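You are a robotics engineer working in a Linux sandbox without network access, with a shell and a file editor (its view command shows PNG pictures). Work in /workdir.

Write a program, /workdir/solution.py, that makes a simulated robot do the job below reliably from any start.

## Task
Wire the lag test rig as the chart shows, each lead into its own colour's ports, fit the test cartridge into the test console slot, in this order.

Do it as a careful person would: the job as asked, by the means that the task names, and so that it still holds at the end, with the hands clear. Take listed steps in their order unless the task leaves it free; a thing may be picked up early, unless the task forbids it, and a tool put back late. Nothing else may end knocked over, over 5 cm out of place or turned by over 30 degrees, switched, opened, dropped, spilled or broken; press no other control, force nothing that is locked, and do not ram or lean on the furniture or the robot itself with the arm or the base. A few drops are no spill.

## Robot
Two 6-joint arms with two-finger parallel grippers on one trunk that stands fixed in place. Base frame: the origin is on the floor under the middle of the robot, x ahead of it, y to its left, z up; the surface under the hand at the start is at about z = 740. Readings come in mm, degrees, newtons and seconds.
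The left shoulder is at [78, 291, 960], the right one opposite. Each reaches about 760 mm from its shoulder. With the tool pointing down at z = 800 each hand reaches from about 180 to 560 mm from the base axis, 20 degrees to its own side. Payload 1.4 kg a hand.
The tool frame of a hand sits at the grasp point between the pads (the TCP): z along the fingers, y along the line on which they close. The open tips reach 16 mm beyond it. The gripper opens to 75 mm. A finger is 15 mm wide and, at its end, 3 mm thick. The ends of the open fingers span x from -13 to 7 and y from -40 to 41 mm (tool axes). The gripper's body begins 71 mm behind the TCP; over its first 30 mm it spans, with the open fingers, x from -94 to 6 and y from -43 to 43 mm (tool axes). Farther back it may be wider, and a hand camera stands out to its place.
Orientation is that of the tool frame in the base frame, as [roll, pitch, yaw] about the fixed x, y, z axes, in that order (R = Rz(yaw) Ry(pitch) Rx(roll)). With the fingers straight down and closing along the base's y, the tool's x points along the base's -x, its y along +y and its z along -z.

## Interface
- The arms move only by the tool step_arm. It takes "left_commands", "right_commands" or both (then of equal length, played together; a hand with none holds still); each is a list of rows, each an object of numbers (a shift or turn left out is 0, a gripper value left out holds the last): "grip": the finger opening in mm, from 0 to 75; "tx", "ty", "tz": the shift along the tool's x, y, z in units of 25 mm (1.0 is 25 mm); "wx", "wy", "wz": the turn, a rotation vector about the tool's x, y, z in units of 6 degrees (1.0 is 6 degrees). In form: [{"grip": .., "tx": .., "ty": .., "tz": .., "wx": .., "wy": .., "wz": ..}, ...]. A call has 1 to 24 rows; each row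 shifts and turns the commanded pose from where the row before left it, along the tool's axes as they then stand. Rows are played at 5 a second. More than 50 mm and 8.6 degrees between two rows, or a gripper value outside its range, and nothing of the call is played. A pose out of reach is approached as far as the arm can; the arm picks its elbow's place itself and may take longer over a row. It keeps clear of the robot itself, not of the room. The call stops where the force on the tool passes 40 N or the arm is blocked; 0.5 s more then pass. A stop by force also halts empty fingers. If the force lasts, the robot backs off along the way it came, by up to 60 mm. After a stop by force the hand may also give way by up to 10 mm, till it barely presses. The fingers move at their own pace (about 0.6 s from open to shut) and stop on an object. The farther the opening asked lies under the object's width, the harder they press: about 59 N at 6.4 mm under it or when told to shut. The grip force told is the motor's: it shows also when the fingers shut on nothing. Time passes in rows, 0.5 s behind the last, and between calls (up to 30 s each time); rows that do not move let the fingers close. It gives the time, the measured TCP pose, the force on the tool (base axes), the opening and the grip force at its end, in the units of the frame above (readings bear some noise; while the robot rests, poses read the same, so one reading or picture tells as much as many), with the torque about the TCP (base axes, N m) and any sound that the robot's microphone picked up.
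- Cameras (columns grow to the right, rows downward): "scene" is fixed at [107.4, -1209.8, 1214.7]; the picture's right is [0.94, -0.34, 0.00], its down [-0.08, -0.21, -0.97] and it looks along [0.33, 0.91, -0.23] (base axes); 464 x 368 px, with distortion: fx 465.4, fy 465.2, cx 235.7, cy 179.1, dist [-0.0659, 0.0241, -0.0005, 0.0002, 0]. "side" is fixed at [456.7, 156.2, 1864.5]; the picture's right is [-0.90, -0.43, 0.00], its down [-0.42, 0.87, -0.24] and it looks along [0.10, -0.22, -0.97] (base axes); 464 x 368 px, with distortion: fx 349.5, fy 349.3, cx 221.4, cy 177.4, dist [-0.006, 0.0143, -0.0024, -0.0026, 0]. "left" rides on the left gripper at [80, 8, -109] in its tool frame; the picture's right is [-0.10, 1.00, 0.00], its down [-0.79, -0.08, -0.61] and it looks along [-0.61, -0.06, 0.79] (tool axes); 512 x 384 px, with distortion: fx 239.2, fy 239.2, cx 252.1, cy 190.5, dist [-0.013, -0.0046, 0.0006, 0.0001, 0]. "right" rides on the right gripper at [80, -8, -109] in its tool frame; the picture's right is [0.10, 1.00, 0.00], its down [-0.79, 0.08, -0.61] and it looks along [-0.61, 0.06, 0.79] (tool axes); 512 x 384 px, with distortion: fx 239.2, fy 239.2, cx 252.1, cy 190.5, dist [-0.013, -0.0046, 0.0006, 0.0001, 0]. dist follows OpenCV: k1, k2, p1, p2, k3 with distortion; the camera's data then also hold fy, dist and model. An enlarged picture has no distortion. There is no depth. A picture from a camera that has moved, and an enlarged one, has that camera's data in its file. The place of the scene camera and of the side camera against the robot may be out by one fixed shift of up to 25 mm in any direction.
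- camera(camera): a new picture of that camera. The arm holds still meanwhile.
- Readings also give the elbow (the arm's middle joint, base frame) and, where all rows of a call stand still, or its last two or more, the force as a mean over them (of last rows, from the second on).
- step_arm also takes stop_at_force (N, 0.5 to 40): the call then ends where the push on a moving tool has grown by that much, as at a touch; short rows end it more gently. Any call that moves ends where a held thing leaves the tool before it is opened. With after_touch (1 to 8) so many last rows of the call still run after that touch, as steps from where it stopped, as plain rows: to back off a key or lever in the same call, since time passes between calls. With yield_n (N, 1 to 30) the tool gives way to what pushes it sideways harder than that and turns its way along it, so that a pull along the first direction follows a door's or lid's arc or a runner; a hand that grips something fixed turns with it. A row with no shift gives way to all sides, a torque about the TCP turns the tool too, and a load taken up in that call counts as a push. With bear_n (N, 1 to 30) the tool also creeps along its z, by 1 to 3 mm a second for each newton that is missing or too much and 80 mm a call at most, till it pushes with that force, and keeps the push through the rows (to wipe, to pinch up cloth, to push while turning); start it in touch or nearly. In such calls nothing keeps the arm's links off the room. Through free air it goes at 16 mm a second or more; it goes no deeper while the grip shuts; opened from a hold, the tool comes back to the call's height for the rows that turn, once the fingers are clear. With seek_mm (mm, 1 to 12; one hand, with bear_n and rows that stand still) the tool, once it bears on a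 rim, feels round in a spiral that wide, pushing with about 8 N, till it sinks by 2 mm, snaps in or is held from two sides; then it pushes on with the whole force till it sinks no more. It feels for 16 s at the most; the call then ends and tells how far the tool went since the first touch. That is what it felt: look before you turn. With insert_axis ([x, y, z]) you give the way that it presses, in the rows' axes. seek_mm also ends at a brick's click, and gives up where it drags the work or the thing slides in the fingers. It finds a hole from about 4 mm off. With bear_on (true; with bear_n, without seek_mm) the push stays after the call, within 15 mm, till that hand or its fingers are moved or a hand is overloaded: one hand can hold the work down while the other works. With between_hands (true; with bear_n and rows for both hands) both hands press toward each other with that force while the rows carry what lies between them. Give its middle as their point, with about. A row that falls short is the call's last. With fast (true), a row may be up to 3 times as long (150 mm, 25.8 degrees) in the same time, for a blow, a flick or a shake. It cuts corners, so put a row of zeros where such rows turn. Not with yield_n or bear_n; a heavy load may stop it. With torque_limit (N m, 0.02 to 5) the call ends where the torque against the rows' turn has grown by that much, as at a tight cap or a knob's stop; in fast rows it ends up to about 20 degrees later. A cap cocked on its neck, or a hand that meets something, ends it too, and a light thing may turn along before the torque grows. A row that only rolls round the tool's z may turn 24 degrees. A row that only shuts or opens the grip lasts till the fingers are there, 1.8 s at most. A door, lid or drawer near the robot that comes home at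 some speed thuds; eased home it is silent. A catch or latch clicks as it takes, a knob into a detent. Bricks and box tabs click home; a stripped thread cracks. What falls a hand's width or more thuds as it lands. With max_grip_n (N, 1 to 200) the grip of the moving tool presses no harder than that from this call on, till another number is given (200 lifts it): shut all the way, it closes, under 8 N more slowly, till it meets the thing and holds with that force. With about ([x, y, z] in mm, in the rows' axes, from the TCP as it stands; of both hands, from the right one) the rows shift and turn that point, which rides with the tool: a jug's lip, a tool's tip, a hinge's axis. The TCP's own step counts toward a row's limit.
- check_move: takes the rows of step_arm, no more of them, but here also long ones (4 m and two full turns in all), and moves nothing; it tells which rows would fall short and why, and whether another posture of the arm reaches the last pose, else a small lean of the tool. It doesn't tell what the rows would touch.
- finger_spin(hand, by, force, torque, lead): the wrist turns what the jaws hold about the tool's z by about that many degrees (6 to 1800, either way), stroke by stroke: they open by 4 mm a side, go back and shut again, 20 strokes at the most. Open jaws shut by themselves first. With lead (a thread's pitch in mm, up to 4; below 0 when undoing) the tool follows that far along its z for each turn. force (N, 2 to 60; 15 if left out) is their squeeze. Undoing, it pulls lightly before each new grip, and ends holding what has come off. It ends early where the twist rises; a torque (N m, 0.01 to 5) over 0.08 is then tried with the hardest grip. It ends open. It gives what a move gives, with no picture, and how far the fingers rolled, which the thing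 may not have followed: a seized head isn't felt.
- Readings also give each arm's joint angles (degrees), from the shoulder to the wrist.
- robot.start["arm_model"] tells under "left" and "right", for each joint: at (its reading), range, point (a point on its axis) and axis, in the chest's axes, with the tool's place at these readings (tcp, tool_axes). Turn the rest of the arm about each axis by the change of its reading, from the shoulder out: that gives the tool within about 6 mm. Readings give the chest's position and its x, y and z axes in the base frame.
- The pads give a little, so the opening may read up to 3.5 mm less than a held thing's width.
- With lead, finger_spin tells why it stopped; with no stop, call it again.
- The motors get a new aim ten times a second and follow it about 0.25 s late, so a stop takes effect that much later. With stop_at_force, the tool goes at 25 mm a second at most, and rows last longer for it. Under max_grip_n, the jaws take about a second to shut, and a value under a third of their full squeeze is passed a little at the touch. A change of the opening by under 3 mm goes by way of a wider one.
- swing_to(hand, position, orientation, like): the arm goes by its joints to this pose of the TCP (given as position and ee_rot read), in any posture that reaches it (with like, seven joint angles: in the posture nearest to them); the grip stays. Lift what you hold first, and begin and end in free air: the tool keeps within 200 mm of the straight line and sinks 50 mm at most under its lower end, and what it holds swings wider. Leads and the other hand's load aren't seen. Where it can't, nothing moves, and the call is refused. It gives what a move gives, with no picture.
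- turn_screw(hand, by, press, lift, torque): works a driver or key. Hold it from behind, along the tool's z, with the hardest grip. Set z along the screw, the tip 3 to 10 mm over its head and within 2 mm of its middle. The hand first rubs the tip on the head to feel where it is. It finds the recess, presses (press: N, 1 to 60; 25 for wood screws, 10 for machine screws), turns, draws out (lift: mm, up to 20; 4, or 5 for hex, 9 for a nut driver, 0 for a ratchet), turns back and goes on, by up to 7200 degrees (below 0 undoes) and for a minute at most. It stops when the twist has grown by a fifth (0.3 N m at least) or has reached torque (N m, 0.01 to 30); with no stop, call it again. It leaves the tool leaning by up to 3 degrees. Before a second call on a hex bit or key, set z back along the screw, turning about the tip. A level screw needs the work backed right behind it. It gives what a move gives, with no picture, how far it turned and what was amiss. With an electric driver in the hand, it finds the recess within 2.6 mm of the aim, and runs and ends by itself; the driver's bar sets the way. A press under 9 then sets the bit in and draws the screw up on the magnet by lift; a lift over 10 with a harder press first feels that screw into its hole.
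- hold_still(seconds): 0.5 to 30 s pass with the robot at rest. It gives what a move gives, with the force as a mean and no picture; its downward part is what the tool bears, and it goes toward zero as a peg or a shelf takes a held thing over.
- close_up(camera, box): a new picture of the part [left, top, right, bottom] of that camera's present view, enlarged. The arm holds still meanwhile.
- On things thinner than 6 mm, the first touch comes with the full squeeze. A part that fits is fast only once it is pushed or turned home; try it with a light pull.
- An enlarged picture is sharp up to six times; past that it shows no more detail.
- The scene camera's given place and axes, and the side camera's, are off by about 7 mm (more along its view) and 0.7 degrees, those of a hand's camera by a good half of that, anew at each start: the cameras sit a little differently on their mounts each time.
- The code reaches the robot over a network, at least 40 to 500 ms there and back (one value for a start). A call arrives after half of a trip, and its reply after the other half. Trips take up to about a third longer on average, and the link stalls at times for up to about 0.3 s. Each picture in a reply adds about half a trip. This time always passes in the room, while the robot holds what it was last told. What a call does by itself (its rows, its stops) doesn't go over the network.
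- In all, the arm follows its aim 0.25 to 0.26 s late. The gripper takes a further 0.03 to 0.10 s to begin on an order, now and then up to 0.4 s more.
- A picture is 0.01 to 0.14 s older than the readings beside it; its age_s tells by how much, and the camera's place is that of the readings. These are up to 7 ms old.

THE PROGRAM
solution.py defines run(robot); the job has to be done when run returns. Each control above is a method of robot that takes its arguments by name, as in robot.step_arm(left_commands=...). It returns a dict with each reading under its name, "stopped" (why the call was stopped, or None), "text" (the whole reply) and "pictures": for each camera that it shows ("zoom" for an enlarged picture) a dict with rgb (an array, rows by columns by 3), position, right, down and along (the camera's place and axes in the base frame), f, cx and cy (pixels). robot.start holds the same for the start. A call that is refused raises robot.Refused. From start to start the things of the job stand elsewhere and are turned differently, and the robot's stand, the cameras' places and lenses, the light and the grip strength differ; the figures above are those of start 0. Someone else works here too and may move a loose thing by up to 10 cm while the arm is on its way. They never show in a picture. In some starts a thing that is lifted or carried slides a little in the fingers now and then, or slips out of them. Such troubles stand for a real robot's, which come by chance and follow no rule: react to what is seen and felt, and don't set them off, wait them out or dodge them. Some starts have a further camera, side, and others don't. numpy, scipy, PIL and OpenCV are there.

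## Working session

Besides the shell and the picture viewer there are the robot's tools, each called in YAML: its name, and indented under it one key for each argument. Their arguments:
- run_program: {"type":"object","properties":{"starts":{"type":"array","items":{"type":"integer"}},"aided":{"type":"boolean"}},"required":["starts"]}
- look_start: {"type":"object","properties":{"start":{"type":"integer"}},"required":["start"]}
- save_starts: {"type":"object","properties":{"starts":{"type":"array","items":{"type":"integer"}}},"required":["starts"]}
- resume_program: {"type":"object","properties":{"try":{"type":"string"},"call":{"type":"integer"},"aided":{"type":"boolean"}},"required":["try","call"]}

Start 0 reads:
t: 0.0
left_position: [287.2, 169.2, 1006.8]
left_ee_rot: [-179.3, -0.1, 179.5]
left_wrist_force: [0.2, -0.4, -0.5]
left_wrist_torque: [-0.04, 0.01, 0.0]
left_finger_gap: 74.9
left_grip_force: 0.0
left_joint angles: [25.4, 6.5, 0.0, 91.7, 81.7, 89.4, 24.9]
left_elbow: [105.0, 278.9, 1221.9]
right_position: [306.2, -301.5, 1002.1]
right_ee_rot: [-179.7, 0.1, -179.2]
right_wrist_force: [-0.2, -0.4, -0.9]
right_wrist_torque: [-0.01, -0.05, 0.01]
right_finger_gap: 74.9
right_grip_force: 0.0
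right_joint angles: [0.0, 4.0, 0.0, 95.4, 80.5, 90.3, -0.8]
right_elbow: [97.9, -300.0, 1222.9]
chest position: [0.1, -0.1, 960.1]
chest axes: [[1.0, 0.0, 0.0], [0.0, 1.0, 0.0], [0.0, 0.0, 1.0]]
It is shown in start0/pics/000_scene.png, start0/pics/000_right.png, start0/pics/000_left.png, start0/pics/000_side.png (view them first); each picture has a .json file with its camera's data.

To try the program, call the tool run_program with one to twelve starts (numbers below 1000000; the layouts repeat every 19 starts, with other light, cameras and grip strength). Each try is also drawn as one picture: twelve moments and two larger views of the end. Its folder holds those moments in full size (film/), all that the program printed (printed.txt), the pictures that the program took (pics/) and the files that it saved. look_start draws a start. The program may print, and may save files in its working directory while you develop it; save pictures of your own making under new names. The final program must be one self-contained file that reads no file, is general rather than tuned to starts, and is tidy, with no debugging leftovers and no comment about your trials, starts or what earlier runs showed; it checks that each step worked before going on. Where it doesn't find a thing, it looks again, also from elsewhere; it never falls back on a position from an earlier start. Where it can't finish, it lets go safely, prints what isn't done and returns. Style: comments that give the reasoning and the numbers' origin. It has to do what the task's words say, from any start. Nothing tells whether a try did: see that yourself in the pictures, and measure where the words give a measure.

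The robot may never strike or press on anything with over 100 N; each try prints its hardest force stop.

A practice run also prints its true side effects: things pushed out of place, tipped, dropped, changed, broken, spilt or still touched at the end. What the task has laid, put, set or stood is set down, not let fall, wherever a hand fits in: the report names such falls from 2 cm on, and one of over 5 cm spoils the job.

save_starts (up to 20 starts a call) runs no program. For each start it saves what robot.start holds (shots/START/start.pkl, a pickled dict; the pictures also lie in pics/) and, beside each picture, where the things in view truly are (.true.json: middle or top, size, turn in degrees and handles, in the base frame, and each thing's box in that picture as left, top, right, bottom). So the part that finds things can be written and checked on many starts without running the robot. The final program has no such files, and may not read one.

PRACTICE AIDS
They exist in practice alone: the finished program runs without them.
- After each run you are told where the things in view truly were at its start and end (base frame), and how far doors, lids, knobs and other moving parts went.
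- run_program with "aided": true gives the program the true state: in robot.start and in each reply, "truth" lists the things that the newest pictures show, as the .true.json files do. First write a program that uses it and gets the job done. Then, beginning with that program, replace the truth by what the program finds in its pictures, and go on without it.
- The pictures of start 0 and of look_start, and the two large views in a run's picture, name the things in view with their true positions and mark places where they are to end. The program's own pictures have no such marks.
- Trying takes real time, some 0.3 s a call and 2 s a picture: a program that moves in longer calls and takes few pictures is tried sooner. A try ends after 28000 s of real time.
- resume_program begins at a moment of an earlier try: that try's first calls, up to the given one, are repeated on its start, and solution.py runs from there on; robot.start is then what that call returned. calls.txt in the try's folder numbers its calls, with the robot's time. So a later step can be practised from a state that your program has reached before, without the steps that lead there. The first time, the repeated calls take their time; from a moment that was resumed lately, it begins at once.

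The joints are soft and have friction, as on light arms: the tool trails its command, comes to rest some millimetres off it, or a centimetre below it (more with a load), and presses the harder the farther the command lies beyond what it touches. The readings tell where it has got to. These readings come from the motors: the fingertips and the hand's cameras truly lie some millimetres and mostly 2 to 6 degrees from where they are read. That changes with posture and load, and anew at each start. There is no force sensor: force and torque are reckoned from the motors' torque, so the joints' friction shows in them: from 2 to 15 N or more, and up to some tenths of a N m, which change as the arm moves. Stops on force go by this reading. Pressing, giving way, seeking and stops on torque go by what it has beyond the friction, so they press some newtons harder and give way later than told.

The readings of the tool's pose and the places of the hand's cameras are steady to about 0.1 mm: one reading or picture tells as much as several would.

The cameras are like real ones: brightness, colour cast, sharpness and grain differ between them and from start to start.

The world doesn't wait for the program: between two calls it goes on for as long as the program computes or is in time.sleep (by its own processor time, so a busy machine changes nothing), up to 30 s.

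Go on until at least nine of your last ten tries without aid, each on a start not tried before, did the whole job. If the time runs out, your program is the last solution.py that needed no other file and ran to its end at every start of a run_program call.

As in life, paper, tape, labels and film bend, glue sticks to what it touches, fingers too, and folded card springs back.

```bash
cd /workdir; ls -laR . | head -50; cat start0/pics/*.json; nproc; free -g; python3 -c "import cv2, scipy, numpy; print(cv2.__version__, scipy.__version__, numpy.__version__)"
```

```text
.:
total 16
drwxr-xr-x  4 agent agent 4096 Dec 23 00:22 .
drwxr-xr-x 22 root  root  4096 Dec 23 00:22 ..
drwxr-xr-x  2 agent agent 4096 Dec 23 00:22 pics
drwxr-xr-x  3 agent agent 4096 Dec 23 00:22 start0

./pics:
total 8
drwxr-xr-x 2 agent agent 4096 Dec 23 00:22 .
drwxr-xr-x 4 agent agent 4096 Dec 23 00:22 ..

./start0:
total 12
drwxr-xr-x 3 agent agent 4096 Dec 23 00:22 .
drwxr-xr-x 4 agent agent 4096 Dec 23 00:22 ..
drwxr-xr-x 2 agent agent 4096 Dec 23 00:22 pics

./start0/pics:
total 1028
drwxr-xr-x 2 agent agent   4096 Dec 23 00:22 .
drwxr-xr-x 3 agent agent   4096 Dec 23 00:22 ..
-rw-r--r-- 1 agent agent    274 Jan  1  1970 000_left.json
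-rw-r--r-- 1 agent agent 242053 Jan  1  1970 000_left.png
-rw-r--r-- 1 agent agent    274 Jan  1  1970 000_right.json
-rw-r--r-- 1 agent agent 265234 Jan  1  1970 000_right.png
-rw-r--r-- 1 agent agent    276 Jan  1  1970 000_scene.json
-rw-r--r-- 1 agent agent 253180 Jan  1  1970 000_scene.png
-rw-r--r-- 1 agent agent    275 Jan  1  1970 000_side.json
-rw-r--r-- 1 agent agent 259050 Jan  1  1970 000_side.png
{"position": [207.9, 179.1, 1116.7], "right": [0.1053, 0.9944, -0.0107], "down": [0.7873, -0.0767, 0.6116], "along": [0.6075, -0.0729, -0.791], "f": 239.2, "cx": 252.1, "cy": 190.5, "fy": 239.2, "dist": [-0.013, -0.0046, 0.0006, 0.0001, 0], "model": "radial", "age_s": 0.03}{"position": [226.5, -310.8, 1111.9], "right": [-0.1114, 0.9938, -0.004], "down": [0.7849, 0.0904, 0.613], "along": [0.6096, 0.0652, -0.7901], "f": 239.2, "cx": 252.1, "cy": 190.5, "fy": 239.2, "dist": [-0.013, -0.0046, 0.0006, 0.0001, 0], "model": "radial", "age_s": 0.041}{"position": [107.4, -1209.8, 1214.7], "right": [0.9393, -0.3431, 0.0], "down": [-0.0785, -0.2148, -0.9735], "along": [0.334, 0.9144, -0.2287], "f": 465.4, "cx": 235.7, "cy": 179.1, "fy": 465.2, "dist": [-0.0659, 0.0241, -0.0005, 0.0002, 0], "model": "radial", "age_s": 0.023}{"position": [456.7, 156.2, 1864.5], "right": [-0.9015, -0.4327, 0.0], "down": [-0.4198, 0.8746, -0.2426], "along": [0.105, -0.2187, -0.9701], "f": 349.5, "cx": 221.4, "cy": 177.4, "fy": 349.3, "dist": [-0.006, 0.0143, -0.0024, -0.0026, 0], "model": "radial", "age_s": 0.024}2
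               total        used        free      shared  buff/cache   available
Mem:               3           0           3           0           0           3
Swap:              0           0           0
4.12.0 1.16.1 2.3.5
```

View /workdir/start0/pics/000_scene.png

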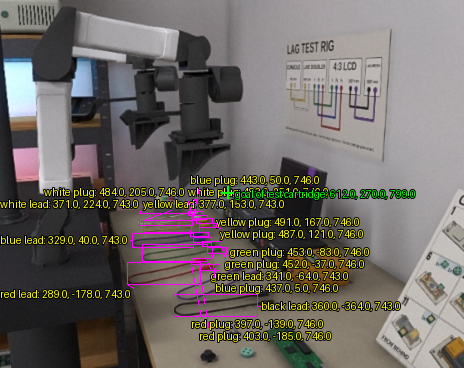

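View /workdir/start0/pics/000_right.png

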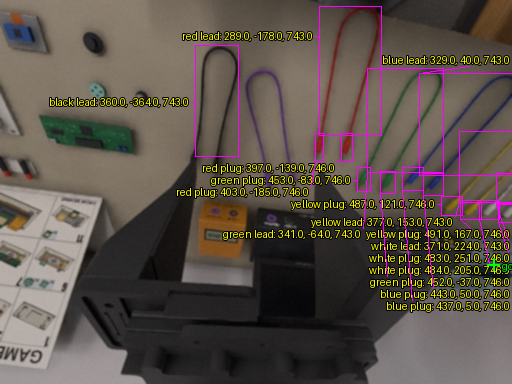

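View /workdir/start0/pics/000_left.png

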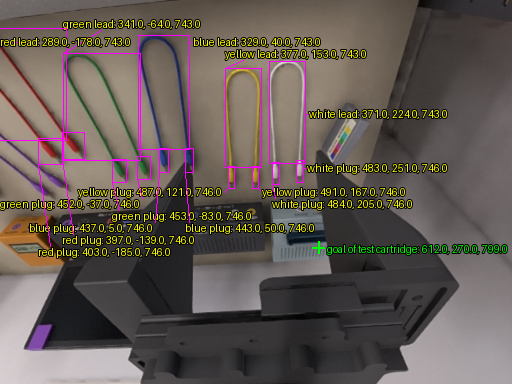

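View /workdir/start0/pics/000_side.png

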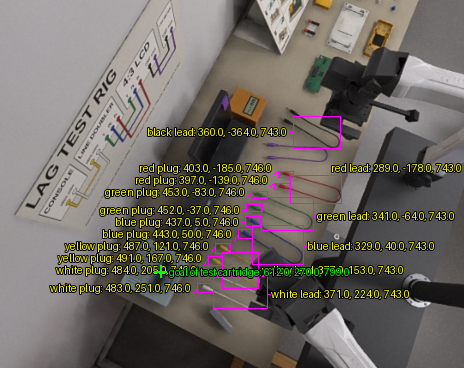

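save_starts:
  starts: [0,1,2,3,4,5,6,7,8,9,10,11,12,13,14,15,16,17,18]

```text
shots/0: start.pkl, pics/000_scene.true.json, pics/000_right.true.json, pics/000_left.true.json, pics/000_side.true.json
shots/1: start.pkl, pics/000_scene.true.json, pics/000_right.true.json, pics/000_left.true.json, pics/000_side.true.json
shots/2: start.pkl, pics/000_scene.true.json, pics/000_right.true.json, pics/000_left.true.json, pics/000_side.true.json
shots/3: start.pkl, pics/000_scene.true.json, pics/000_right.true.json, pics/000_left.true.json, pics/000_side.true.json
shots/4: start.pkl, pics/000_scene.true.json, pics/000_right.true.json, pics/000_left.true.json, pics/000_side.true.json
shots/5: start.pkl, pics/000_scene.true.json, pics/000_right.true.json, pics/000_left.true.json, pics/000_side.true.json
shots/6: start.pkl, pics/000_scene.true.json, pics/000_right.true.json, pics/000_left.true.json, pics/000_side.true.json
shots/7: start.pkl, pics/000_scene.true.json, pics/000_right.true.json, pics/000_left.true.json, pics/000_side.true.json
shots/8: start.pkl, pics/000_scene.true.json, pics/000_right.true.json, pics/000_left.true.json, pics/000_side.true.json
shots/9: start.pkl, pics/000_scene.true.json, pics/000_right.true.json, pics/000_left.true.json, pics/000_side.true.json
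shots/10: start.pkl, pics/000_scene.true.json, pics/000_right.true.json, pics/000_left.true.json, pics/000_side.true.json
shots/11: start.pkl, pics/000_scene.true.json, pics/000_right.true.json, pics/000_left.true.json, pics/000_side.true.json
shots/12: start.pkl, pics/000_scene.true.json, pics/000_right.true.json, pics/000_left.true.json, pics/000_side.true.json
shots/13: start.pkl, pics/000_scene.true.json, pics/000_right.true.json, pics/000_left.true.json, pics/000_side.true.json
shots/14: start.pkl, pics/000_scene.true.json, pics/000_right.true.json, pics/000_left.true.json, pics/000_side.true.json
shots/15: start.pkl, pics/000_scene.true.json, pics/000_right.true.json, pics/000_left.true.json, pics/000_side.true.json
shots/16: start.pkl, pics/000_scene.true.json, pics/000_right.true.json, pics/000_left.true.json, pics/000_side.true.json
shots/17: start.pkl, pics/000_scene.true.json, pics/000_right.true.json, pics/000_left.true.json, pics/000_side.true.json
shots/18: start.pkl, pics/000_scene.true.json, pics/000_right.true.json, pics/000_left.true.json, pics/000_side.true.json
```

```bash
cd /workdir; ls -R shots/0 shots/1 shots/2; for f in shots/0/pics/*.true.json; do echo $f; cat $f; echo; done; python3 -c "
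import pickle
d=pickle.load(open('shots/0/start.pkl','rb'))
for k,v in d.items():
    if k=='pictures':
        for c,p in v.items(): print(c,{a:(b if a!='rgb' else b.shape) for a,b in p.items()})
    else: print(k,v)
"
```

```text
shots/0:
pics
start.pkl

shots/0/pics:
000_left.json
000_left.png
000_left.true.json
000_right.json
000_right.png
000_right.true.json
000_scene.json
000_scene.png
000_scene.true.json
000_side.json
000_side.png
000_side.true.json

shots/1:
pics
start.pkl

shots/1/pics:
000_left.json
000_left.png
000_left.true.json
000_right.json
000_right.png
000_right.true.json
000_scene.json
000_scene.png
000_scene.true.json
000_side.json
000_side.png
000_side.true.json

shots/2:
pics
start.pkl

shots/2/pics:
000_left.json
000_left.png
000_left.true.json
000_right.json
000_right.png
000_right.true.json
000_scene.json
000_scene.png
000_scene.true.json
000_side.json
000_side.png
000_side.true.json
shots/0/pics/000_left.true.json
{"time_s": 0.0, "things": [{"name": "yellow lead", "centre": [377.0, 153.0, 743.0], "corners": [[306.0, 174.0, 742.0], [303.0, 144.0, 742.0], [463.0, 123.0, 746.0], [467.0, 169.0, 746.0]], "top_z": 746.0, "box": [225, 68, 261, 167]}, {"name": "yellow plug", "centre": [491.0, 167.0, 746.0], "size": [12.0, 12.0, 52.0], "yaw": -95.0, "tilt": 90, "foot_top_z": [740.0, 752.0], "box": [252, 166, 258, 188]}, {"name": "yellow plug", "centre": [487.0, 121.0, 746.0], "size": [12.0, 12.0, 52.0], "yaw": -95.0, "tilt": 90, "foot_top_z": [740.0, 752.0], "box": [228, 166, 234, 188]}, {"name": "white lead", "centre": [371.0, 224.0, 743.0], "corners": [[459.0, 250.0, 746.0], [298.0, 237.0, 742.0], [299.0, 207.0, 742.0], [460.0, 204.0, 746.0]], "top_z": 746.0, "box": [269, 61, 305, 163]}, {"name": "white plug", "centre": [483.0, 251.0, 746.0], "size": [12.0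, 12.0, 52.0], "yaw": -88.0, "tilt": 90, "foot_top_z": [740.0, 752.0], "box": [296, 160, 303, 182]}, {"name": "white plug", "centre": [484.0, 205.0, 746.0], "size": [12.0, 12.0, 52.0], "yaw": -88.0, "tilt": 90, "foot_top_z": [740.0, 752.0], "box": [272, 162, 279, 184]}, {"name": "green lead", "centre": [341.0, -64.0, 743.0], "corners": [[428.0, -38.0, 746.0], [268.0, -50.0, 742.0], [269.0, -81.0, 742.0], [429.0, -84.0, 746.0]], "top_z": 746.0, "box": [63, 53, 140, 160]}, {"name": "green plug", "centre": [452.0, -37.0, 746.0], "size": [12.0, 12.0, 52.0], "yaw": -88.0, "tilt": 90, "foot_top_z": [740.0, 752.0], "box": [137, 156, 150, 179]}, {"name": "green plug", "centre": [453.0, -83.0, 746.0], "size": [12.0, 12.0, 52.0], "yaw": -88.0, "tilt": 90, "foot_top_z": [740.0, 752.0], "box": [112, 159, 126, 182]}, {"name": "blue lead", "centre": [329.0, 40.0, 743.0], "corners": [[258.0, 63.0, 742.0], [255.0, 33.0, 742.0], [414.0, 7.0, 746.0], [419.0, 53.0, 746.0]], "top_z": 746.0, "box": [138, 35, 189, 149]}, {"name": "blue plug", "centre": [443.0, 50.0, 746.0], "size": [12.0, 12.0, 52.0], "yaw": -96.0, "tilt": 90, "foot_top_z": [740.0, 752.0], "box": [185, 148, 193, 172]}, {"name": "blue plug", "centre": [437.0, 5.0, 746.0], "size": [12.0, 12.0, 52.0], "yaw": -96.0, "tilt": 90, "foot_top_z": [740.0, 752.0], "box": [159, 148, 168, 172]}, {"name": "red lead", "centre": [289.0, -178.0, 743.0], "corners": [[373.0, -143.0, 746.0], [215.0, -173.0, 742.0], [219.0, -204.0, 742.0], [379.0, -188.0, 746.0]], "top_z": 746.0, "box": [-15, 28, 66, 140]}, {"name": "red plug", "centre": [397.0, -139.0, 746.0], "size": [12.0, 12.0, 52.0], "yaw": -82.0, "tilt": 90, "foot_top_z": [740.0, 752.0], "box": [62, 132, 84, 159]}, {"name": "red plug", "centre": [403.0, -185.0, 746.0], "size": [12.0, 12.0,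 52.0], "yaw": -82.0, "tilt": 90, "foot_top_z": [740.0, 752.0], "box": [38, 138, 62, 164]}, {"name": "black lead", "centre": [360.0, -364.0, 743.0], "corners": [[289.0, -341.0, 742.0], [285.0, -371.0, 742.0], [445.0, -393.0, 746.0], [450.0, -355.0, 746.0]], "top_z": 746.0}]}
shots/0/pics/000_right.true.json
{"time_s": 0.0, "things": [{"name": "yellow lead", "centre": [377.0, 153.0, 743.0], "corners": [[306.0, 174.0, 742.0], [303.0, 144.0, 742.0], [463.0, 123.0, 746.0], [467.0, 169.0, 746.0]], "top_z": 746.0, "box": [459, 131, 520, 202]}, {"name": "yellow plug", "centre": [491.0, 167.0, 746.0], "size": [12.0, 12.0, 52.0], "yaw": -95.0, "tilt": 90, "foot_top_z": [740.0, 752.0], "box": [460, 200, 481, 219]}, {"name": "yellow plug", "centre": [487.0, 121.0, 746.0], "size": [12.0, 12.0, 52.0], "yaw": -95.0, "tilt": 90, "foot_top_z": [740.0, 752.0], "box": [441, 196, 462, 215]}, {"name": "white lead", "centre": [371.0, 224.0, 743.0], "corners": [[459.0, 250.0, 746.0], [298.0, 237.0, 742.0], [299.0, 207.0, 742.0], [460.0, 204.0, 746.0]], "top_z": 746.0, "box": [496, 173, 520, 204]}, {"name": "white plug", "centre": [483.0, 251.0, 746.0], "size": [12.0, 12.0, 52.0], "yaw": -88.0, "tilt": 90, "foot_top_z": [740.0, 752.0], "box": [498, 203, 519, 222]}, {"name": "white plug", "centre": [484.0, 205.0, 746.0], "size": [12.0, 12.0, 52.0], "yaw": -88.0, "tilt": 90, "foot_top_z": [740.0, 752.0], "box": [479, 200, 499, 219]}, {"name": "green lead", "centre": [341.0, -64.0, 743.0], "corners": [[428.0, -38.0, 746.0], [268.0, -50.0, 742.0], [269.0, -81.0, 742.0], [429.0, -84.0, 746.0]], "top_z": 746.0, "box": [367, 68, 443, 172]}, {"name": "green plug", "centre": [452.0, -37.0, 746.0], "size": [12.0, 12.0, 52.0], "yaw": -88.0, "tilt": 90, "foot_top_z": [740.0, 752.0], "box": [380, 171, 395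, 193]}, {"name": "green plug", "centre": [453.0, -83.0, 746.0], "size": [12.0, 12.0, 52.0], "yaw": -88.0, "tilt": 90, "foot_top_z": [740.0, 752.0], "box": [357, 167, 370, 191]}, {"name": "blue lead", "centre": [329.0, 40.0, 743.0], "corners": [[258.0, 63.0, 742.0], [255.0, 33.0, 742.0], [414.0, 7.0, 746.0], [419.0, 53.0, 746.0]], "top_z": 746.0, "box": [419, 73, 519, 175]}, {"name": "blue plug", "centre": [443.0, 50.0, 746.0], "size": [12.0, 12.0, 52.0], "yaw": -96.0, "tilt": 90, "foot_top_z": [740.0, 752.0], "box": [423, 173, 443, 195]}, {"name": "blue plug", "centre": [437.0, 5.0, 746.0], "size": [12.0, 12.0, 52.0], "yaw": -96.0, "tilt": 90, "foot_top_z": [740.0, 752.0], "box": [402, 167, 423, 190]}, {"name": "red lead", "centre": [289.0, -178.0, 743.0], "corners": [[373.0, -143.0, 746.0], [215.0, -173.0, 742.0], [219.0, -204.0, 742.0], [379.0, -188.0, 746.0]], "top_z": 746.0, "box": [319, 6, 381, 135]}, {"name": "red plug", "centre": [397.0, -139.0, 746.0], "size": [12.0, 12.0, 52.0], "yaw": -82.0, "tilt": 90, "foot_top_z": [740.0, 752.0], "box": [341, 133, 352, 161]}, {"name": "red plug", "centre": [403.0, -185.0, 746.0], "size": [12.0, 12.0, 52.0], "yaw": -82.0, "tilt": 90, "foot_top_z": [740.0, 752.0], "box": [315, 133, 323, 160]}, {"name": "black lead", "centre": [360.0, -364.0, 743.0], "corners": [[289.0, -341.0, 742.0], [285.0, -371.0, 742.0], [445.0, -393.0, 746.0], [450.0, -355.0, 746.0]], "top_z": 746.0, "box": [195, 45, 238, 156]}]}
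shots/0/pics/000_scene.true.json
{"time_s": 0.0, "things": [{"name": "yellow lead", "centre": [377.0, 153.0, 743.0], "corners": [[306.0, 174.0, 742.0], [303.0, 144.0, 742.0], [463.0, 123.0, 746.0], [467.0, 169.0, 746.0]], "top_z": 746.0, "box": [143, 220, 199, 232]}, {"name": "yellow plug", "centre": [491.0, 167.0, 746.0], "size": [12.0, 12.0, 52.0], "yaw": -95.0, "tilt": 90, "foot_top_z": [740.0, 752.0], "box": [196, 218, 212, 223]}, {"name": "yellow plug", "centre": [487.0, 121.0, 746.0], "size": [12.0, 12.0, 52.0], "yaw": -95.0, "tilt": 90, "foot_top_z": [740.0, 752.0], "box": [199, 223, 216, 227]}, {"name": "white lead", "centre": [371.0, 224.0, 743.0], "corners": [[459.0, 250.0, 746.0], [298.0, 237.0, 742.0], [299.0, 207.0, 742.0], [460.0, 204.0, 746.0]], "top_z": 746.0, "box": [139, 213, 192, 225]}, {"name": "white plug", "centre": [483.0, 251.0, 746.0], "size": [12.0, 12.0, 52.0], "yaw": -88.0, "tilt": 90, "foot_top_z": [740.0, 752.0], "box": [188, 211, 203, 215]}, {"name": "white plug", "centre": [484.0, 205.0, 746.0], "size": [12.0, 12.0, 52.0], "yaw": -88.0, "tilt": 90, "foot_top_z": [740.0, 752.0], "box": [191, 215, 207, 219]}, {"name": "green lead", "centre": [341.0, -64.0, 743.0], "corners": [[428.0, -38.0, 746.0], [268.0, -50.0, 742.0], [269.0, -81.0, 742.0], [429.0, -84.0, 746.0]], "top_z": 746.0, "box": [142, 244, 207, 261]}, {"name": "green plug", "centre": [452.0, -37.0, 746.0], "size": [12.0, 12.0, 52.0], "yaw": -88.0, "tilt": 90, "foot_top_z": [740.0, 752.0], "box": [202, 241, 221, 246]}, {"name": "green plug", "centre": [453.0, -83.0, 746.0], "size": [12.0, 12.0, 52.0], "yaw": -88.0, "tilt": 90, "foot_top_z": [740.0, 752.0], "box": [207, 247, 226, 253]}, {"name": "blue lead", "centre": [329.0, 40.0, 743.0], "corners": [[258.0, 63.0, 742.0], [255.0, 33.0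, 742.0], [414.0, 7.0, 746.0], [419.0, 53.0, 746.0]], "top_z": 746.0, "box": [132, 233, 193, 247]}, {"name": "blue plug", "centre": [443.0, 50.0, 746.0], "size": [12.0, 12.0, 52.0], "yaw": -96.0, "tilt": 90, "foot_top_z": [740.0, 752.0], "box": [190, 232, 208, 236]}, {"name": "blue plug", "centre": [437.0, 5.0, 746.0], "size": [12.0, 12.0, 52.0], "yaw": -96.0, "tilt": 90, "foot_top_z": [740.0, 752.0], "box": [193, 237, 211, 242]}, {"name": "red lead", "centre": [289.0, -178.0, 743.0], "corners": [[373.0, -143.0, 746.0], [215.0, -173.0, 742.0], [219.0, -204.0, 742.0], [379.0, -188.0, 746.0]], "top_z": 746.0, "box": [127, 262, 200, 284]}, {"name": "red plug", "centre": [397.0, -139.0, 746.0], "size": [12.0, 12.0, 52.0], "yaw": -82.0, "tilt": 90, "foot_top_z": [740.0, 752.0], "box": [191, 258, 211, 264]}, {"name": "red plug", "centre": [403.0, -185.0, 746.0], "size": [12.0, 12.0, 52.0], "yaw": -82.0, "tilt": 90, "foot_top_z": [740.0, 752.0], "box": [199, 264, 219, 270]}, {"name": "black lead", "centre": [360.0, -364.0, 743.0], "corners": [[289.0, -341.0, 742.0], [285.0, -371.0, 742.0], [445.0, -393.0, 746.0], [450.0, -355.0, 746.0]], "top_z": 746.0, "box": [173, 294, 257, 316]}]}
shots/0/pics/000_side.true.json
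{"time_s": 0.0, "things": [{"name": "yellow lead", "centre": [377.0, 153.0, 743.0], "corners": [[306.0, 174.0, 742.0], [303.0, 144.0, 742.0], [463.0, 123.0, 746.0], [467.0, 169.0, 746.0]], "top_z": 746.0, "box": [222, 252, 258, 288]}, {"name": "yellow plug", "centre": [491.0, 167.0, 746.0], "size": [12.0, 12.0, 52.0], "yaw": -95.0, "tilt": 90, "foot_top_z": [740.0, 752.0], "box": [208, 256, 222, 265]}, {"name": "yellow plug", "centre": [487.0, 121.0, 746.0], "size": [12.0, 12.0, 52.0], "yaw": -95.0, "tilt": 90, "foot_top_z": [740.0, 752.0], "box": [215, 243, 230, 253]}, {"name": "white lead", "centre": [371.0, 224.0, 743.0], "corners": [[459.0, 250.0, 746.0], [298.0, 237.0, 742.0], [299.0, 207.0, 742.0], [460.0, 204.0, 746.0]], "top_z": 746.0, "box": [213, 276, 267, 308]}, {"name": "white plug", "centre": [483.0, 251.0, 746.0], "size": [12.0, 12.0, 52.0], "yaw": -88.0, "tilt": 90, "foot_top_z": [740.0, 752.0], "box": [197, 283, 213, 292]}, {"name": "white plug", "centre": [484.0, 205.0, 746.0], "size": [12.0, 12.0, 52.0], "yaw": -88.0, "tilt": 90, "foot_top_z": [740.0, 752.0], "box": [203, 269, 220, 277]}, {"name": "green lead", "centre": [341.0, -64.0, 743.0], "corners": [[428.0, -38.0, 746.0], [268.0, -50.0, 742.0], [269.0, -81.0, 742.0], [429.0, -84.0, 746.0]], "top_z": 746.0, "box": [261, 197, 313, 230]}, {"name": "green plug", "centre": [452.0, -37.0, 746.0], "size": [12.0, 12.0, 52.0], "yaw": -88.0, "tilt": 90, "foot_top_z": [740.0, 752.0], "box": [246, 204, 262, 211]}, {"name": "green plug", "centre": [453.0, -83.0, 746.0], "size": [12.0, 12.0, 52.0], "yaw": -88.0, "tilt": 90, "foot_top_z": [740.0, 752.0], "box": [251, 191, 267, 198]}, {"name": "blue lead", "centre": [329.0, 40.0, 743.0], "corners": [[258.0, 63.0, 742.0], [255.0, 33.0, 742.0], [414.0, 7.0, 746.0],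 [419.0, 53.0, 746.0]], "top_z": 746.0, "box": [252, 225, 303, 264]}, {"name": "blue plug", "centre": [443.0, 50.0, 746.0], "size": [12.0, 12.0, 52.0], "yaw": -96.0, "tilt": 90, "foot_top_z": [740.0, 752.0], "box": [238, 229, 252, 238]}, {"name": "blue plug", "centre": [437.0, 5.0, 746.0], "size": [12.0, 12.0, 52.0], "yaw": -96.0, "tilt": 90, "foot_top_z": [740.0, 752.0], "box": [245, 216, 260, 226]}, {"name": "red lead", "centre": [289.0, -178.0, 743.0], "corners": [[373.0, -143.0, 746.0], [215.0, -173.0, 742.0], [219.0, -204.0, 742.0], [379.0, -188.0, 746.0]], "top_z": 746.0, "box": [290, 175, 341, 203]}, {"name": "red plug", "centre": [397.0, -139.0, 746.0], "size": [12.0, 12.0, 52.0], "yaw": -82.0, "tilt": 90, "foot_top_z": [740.0, 752.0], "box": [274, 183, 290, 189]}, {"name": "red plug", "centre": [403.0, -185.0, 746.0], "size": [12.0, 12.0, 52.0], "yaw": -82.0, "tilt": 90, "foot_top_z": [740.0, 752.0], "box": [278, 171, 293, 177]}, {"name": "black lead", "centre": [360.0, -364.0, 743.0], "corners": [[289.0, -341.0, 742.0], [285.0, -371.0, 742.0], [445.0, -393.0, 746.0], [450.0, -355.0, 746.0]], "top_z": 746.0, "box": [293, 116, 340, 148]}]}
stopped None
text t: 0.0
left_position: [287.2, 169.2, 1006.8]
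left_ee_rot: [-179.3, -0.1, 179.5]
left_wrist_force: [0.2, -0.4, -0.5]
left_wrist_torque: [-0.04, 0.01, 0.0]
left_finger_gap: 74.9
left_grip_force: 0.0
left_joint angles: [25.4, 6.5, 0.0, 91.7, 81.7, 89.4, 24.9]
left_elbow: [105.0, 278.9, 1221.9]
right_position: [306.2, -301.5, 1002.1]
right_ee_rot: [-179.7, 0.1, -179.2]
right_wrist_force: [-0.2, -0.4, -0.9]
right_wrist_torque: [-0.01, -0.05, 0.01]
right_finger_gap: 74.9
right_grip_force: 0.0
right_joint angles: [0.0, 4.0, 0.0, 95.4, 80.5, 90.3, -0.8]
right_elbow: [97.9, -300.0, 1222.9]
chest position: [0.1, -0.1, 960.1]
chest axes: [[1.0, 0.0, 0.0], [0.0, 1.0, 0.0], [0.0, 0.0, 1.0]]
t 0.0
left_position [287.2, 169.2, 1006.8]
left_ee_rot [-179.3, -0.1, 179.5]
left_wrist_force [0.2, -0.4, -0.5]
left_wrist_torque [-0.04, 0.01, 0.0]
left_finger_gap 74.9
left_grip_force 0.0
left_joint angles [25.4, 6.5, 0.0, 91.7, 81.7, 89.4, 24.9]
left_elbow [105.0, 278.9, 1221.9]
right_position [306.2, -301.5, 1002.1]
right_ee_rot [-179.7, 0.1, -179.2]
right_wrist_force [-0.2, -0.4, -0.9]
right_wrist_torque [-0.01, -0.05, 0.01]
right_finger_gap 74.9
right_grip_force 0.0
right_joint angles [0.0, 4.0, 0.0, 95.4, 80.5, 90.3, -0.8]
right_elbow [97.9, -300.0, 1222.9]
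chest position [0.1, -0.1, 960.1]
chest axes [[1.0, 0.0, 0.0], [0.0, 1.0, 0.0], [0.0, 0.0, 1.0]]
scene {'position': array([  107.4, -1209.8,  1214.7]), 'right': array([ 0.9393, -0.3431,  0.    ]), 'down': array([-0.0785, -0.2148, -0.9735]), 'along': array([ 0.334 ,  0.9144, -0.2287]), 'f': 465.4, 'cx': 235.7, 'cy': 179.1, 'fy': 465.2, 'dist': array([-0.0659,  0.0241, -0.0005,  0.0002,  0.    ]), 'model': 'radial', 'age_s': 0.023, 'rgb': (368, 464, 3)}
right {'position': array([ 226.5, -310.8, 1111.9]), 'right': array([-0.1114,  0.9938, -0.004 ]), 'down': array([0.7849, 0.0904, 0.613 ]), 'along': array([ 0.6096,  0.0652, -0.7901]), 'f': 239.2, 'cx': 252.1, 'cy': 190.5, 'fy': 239.2, 'dist': array([-0.013 , -0.0046,  0.0006,  0.0001,  0.    ]), 'model': 'radial', 'age_s': 0.041, 'rgb': (384, 512, 3)}
left {'position': array([ 207.9,  179.1, 1116.7]), 'right': array([ 0.1053,  0.9944, -0.0107]), 'down': array([ 0.7873, -0.0767,  0.6116]), 'along': array([ 0.6075, -0.0729, -0.791 ]), 'f': 239.2, 'cx': 252.1, 'cy': 190.5, 'fy': 239.2, 'dist': array([-0.013 , -0.0046,  0.0006,  0.0001,  0.    ]), 'model': 'radial', 'age_s': 0.03, 'rgb': (384, 512, 3)}
side {'position': array([ 456.7,  156.2, 1864.5]), 'right': array([-0.9015, -0.4327,  0.    ]), 'down': array([-0.4198,  0.8746, -0.2426]), 'along': array([ 0.105 , -0.2187, -0.9701]), 'f': 349.5, 'cx': 221.4, 'cy': 177.4, 'fy': 349.3, 'dist': array([-0.006 ,  0.0143, -0.0024, -0.0026,  0.    ]), 'model': 'radial', 'age_s': 0.024, 'rgb': (368, 464, 3)}
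arm_model {'left': {'at': [25.44, 6.45, 0.0, 91.66, 81.7, 89.37, 24.93], 'range': [[-148.0, 173.0], [-88.0, 118.0], [0.0, 0.0], [2.0, 175.0], [-88.0, 88.0], [2.0, 178.0], [-118.0, 118.0]], 'point': [[60.0, 300.0, -40.9], [78.1, 291.4, 0.0], [78.1, 291.4, 0.0], [104.8, 278.6, 262.3], [331.5, 170.8, 287.1], [367.4, 153.8, 213.3], [331.7, 170.4, 177.8]], 'axis': [[0.0, 0.0, -1.0], [0.4295, 0.9031, 0.0], [0.0, 0.0, 0.0], [0.4295, 0.9031, 0.0], [0.4295, 0.9031, 0.0], [0.9031, -0.4295, 0.0032], [0.0019, 0.0114, 0.9999]], 'slides': [False, False, False, False, False, False, False], 'tcp': [287.4, 169.3, 46.9], 'tool_axes': [[-1.0, 0.0089, 0.0018], [0.0089, 0.9999, -0.0114], [-0.0019, -0.0114, -0.9999]]}, 'right': {'at': [-0.03, 3.99, 0.0, 95.41, 80.53, 90.27, -0.78], 'range': [[-148.0, 173.0], [-88.0, 118.0], [0.0, 0.0], [2.0, 175.0], [-88.0, 88.0], [2.0, 178.0], [-118.0, 118.0]], 'point': [[60.0, -300.0, -40.9], [80.0, -300.0, 0.0], [80.0, -300.0, 0.0], [98.4, -300.0, 263.4], [349.9, -300.1, 282.5], [389.5, -300.1, 208.6], [350.0, -300.3, 173.3]], 'axis': [[0.0, 0.0, 1.0], [0.0004, 1.0, 0.0], [0.0, 0.0, 0.0], [0.0004, 1.0, 0.0], [0.0004, 1.0, 0.0], [-1.0, 0.0004, -0.0012], [0.0012, -0.0048, -1.0]], 'slides': [False, False, False, False, False, False, False], 'tcp': [306.2, -301.5, 42.2], 'tool_axes': [[-0.9999, -0.0131, -0.0011], [-0.0131, 0.9999, -0.0048], [0.0012, -0.0048, -1.0]]}}
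```

```bash
cd /workdir; mkdir -p tmp; cat > mont.py <<'E'
import sys,cv2,numpy as np
def mont(files,out,cols=3,scale=1.0,labels=True):
    ims=[cv2.imread(f) if isinstance(f,str) else f for f in files]
    ims=[cv2.resize(i,None,fx=scale,fy=scale,interpolation=cv2.INTER_CUBIC if scale>1 else cv2.INTER_AREA) for i in ims]
    h=max(i.shape[0] for i in ims);w=max(i.shape[1] for i in ims)
    rows=(len(ims)+cols-1)//cols
    M=np.zeros((rows*h,cols*w,3),np.uint8)
    for k,i in enumerate(ims):
        if labels and isinstance(files[k],str): cv2.putText(i,'/'.join(files[k].split('/')[-3:])[-34:],(3,12),0,0.4,(0,255,255),1)
        M[k//cols*h:k//cols*h+i.shape[0],k%cols*w:k%cols*w+i.shape[1]]=i
    cv2.imwrite(out,M)
if __name__=='__main__':
    mont(sys.argv[4:],sys.argv[1],int(sys.argv[2]),float(sys.argv[3]))
E
python3 mont.py tmp/a.png 3 1.2 shots/{0,1,2,3,4,5,6,7,8}/pics/000_side.png
python3 mont.py tmp/b.png 3 1.2 shots/{0,1,2,3,4,5,6,7,8}/pics/000_scene.png
python3 mont.py tmp/c.png 2 1.8 shots/0/pics/000_{scene,side,left,right}.png; ls shots/*/pics/000_side.png | wc -l
```

```text
19
```

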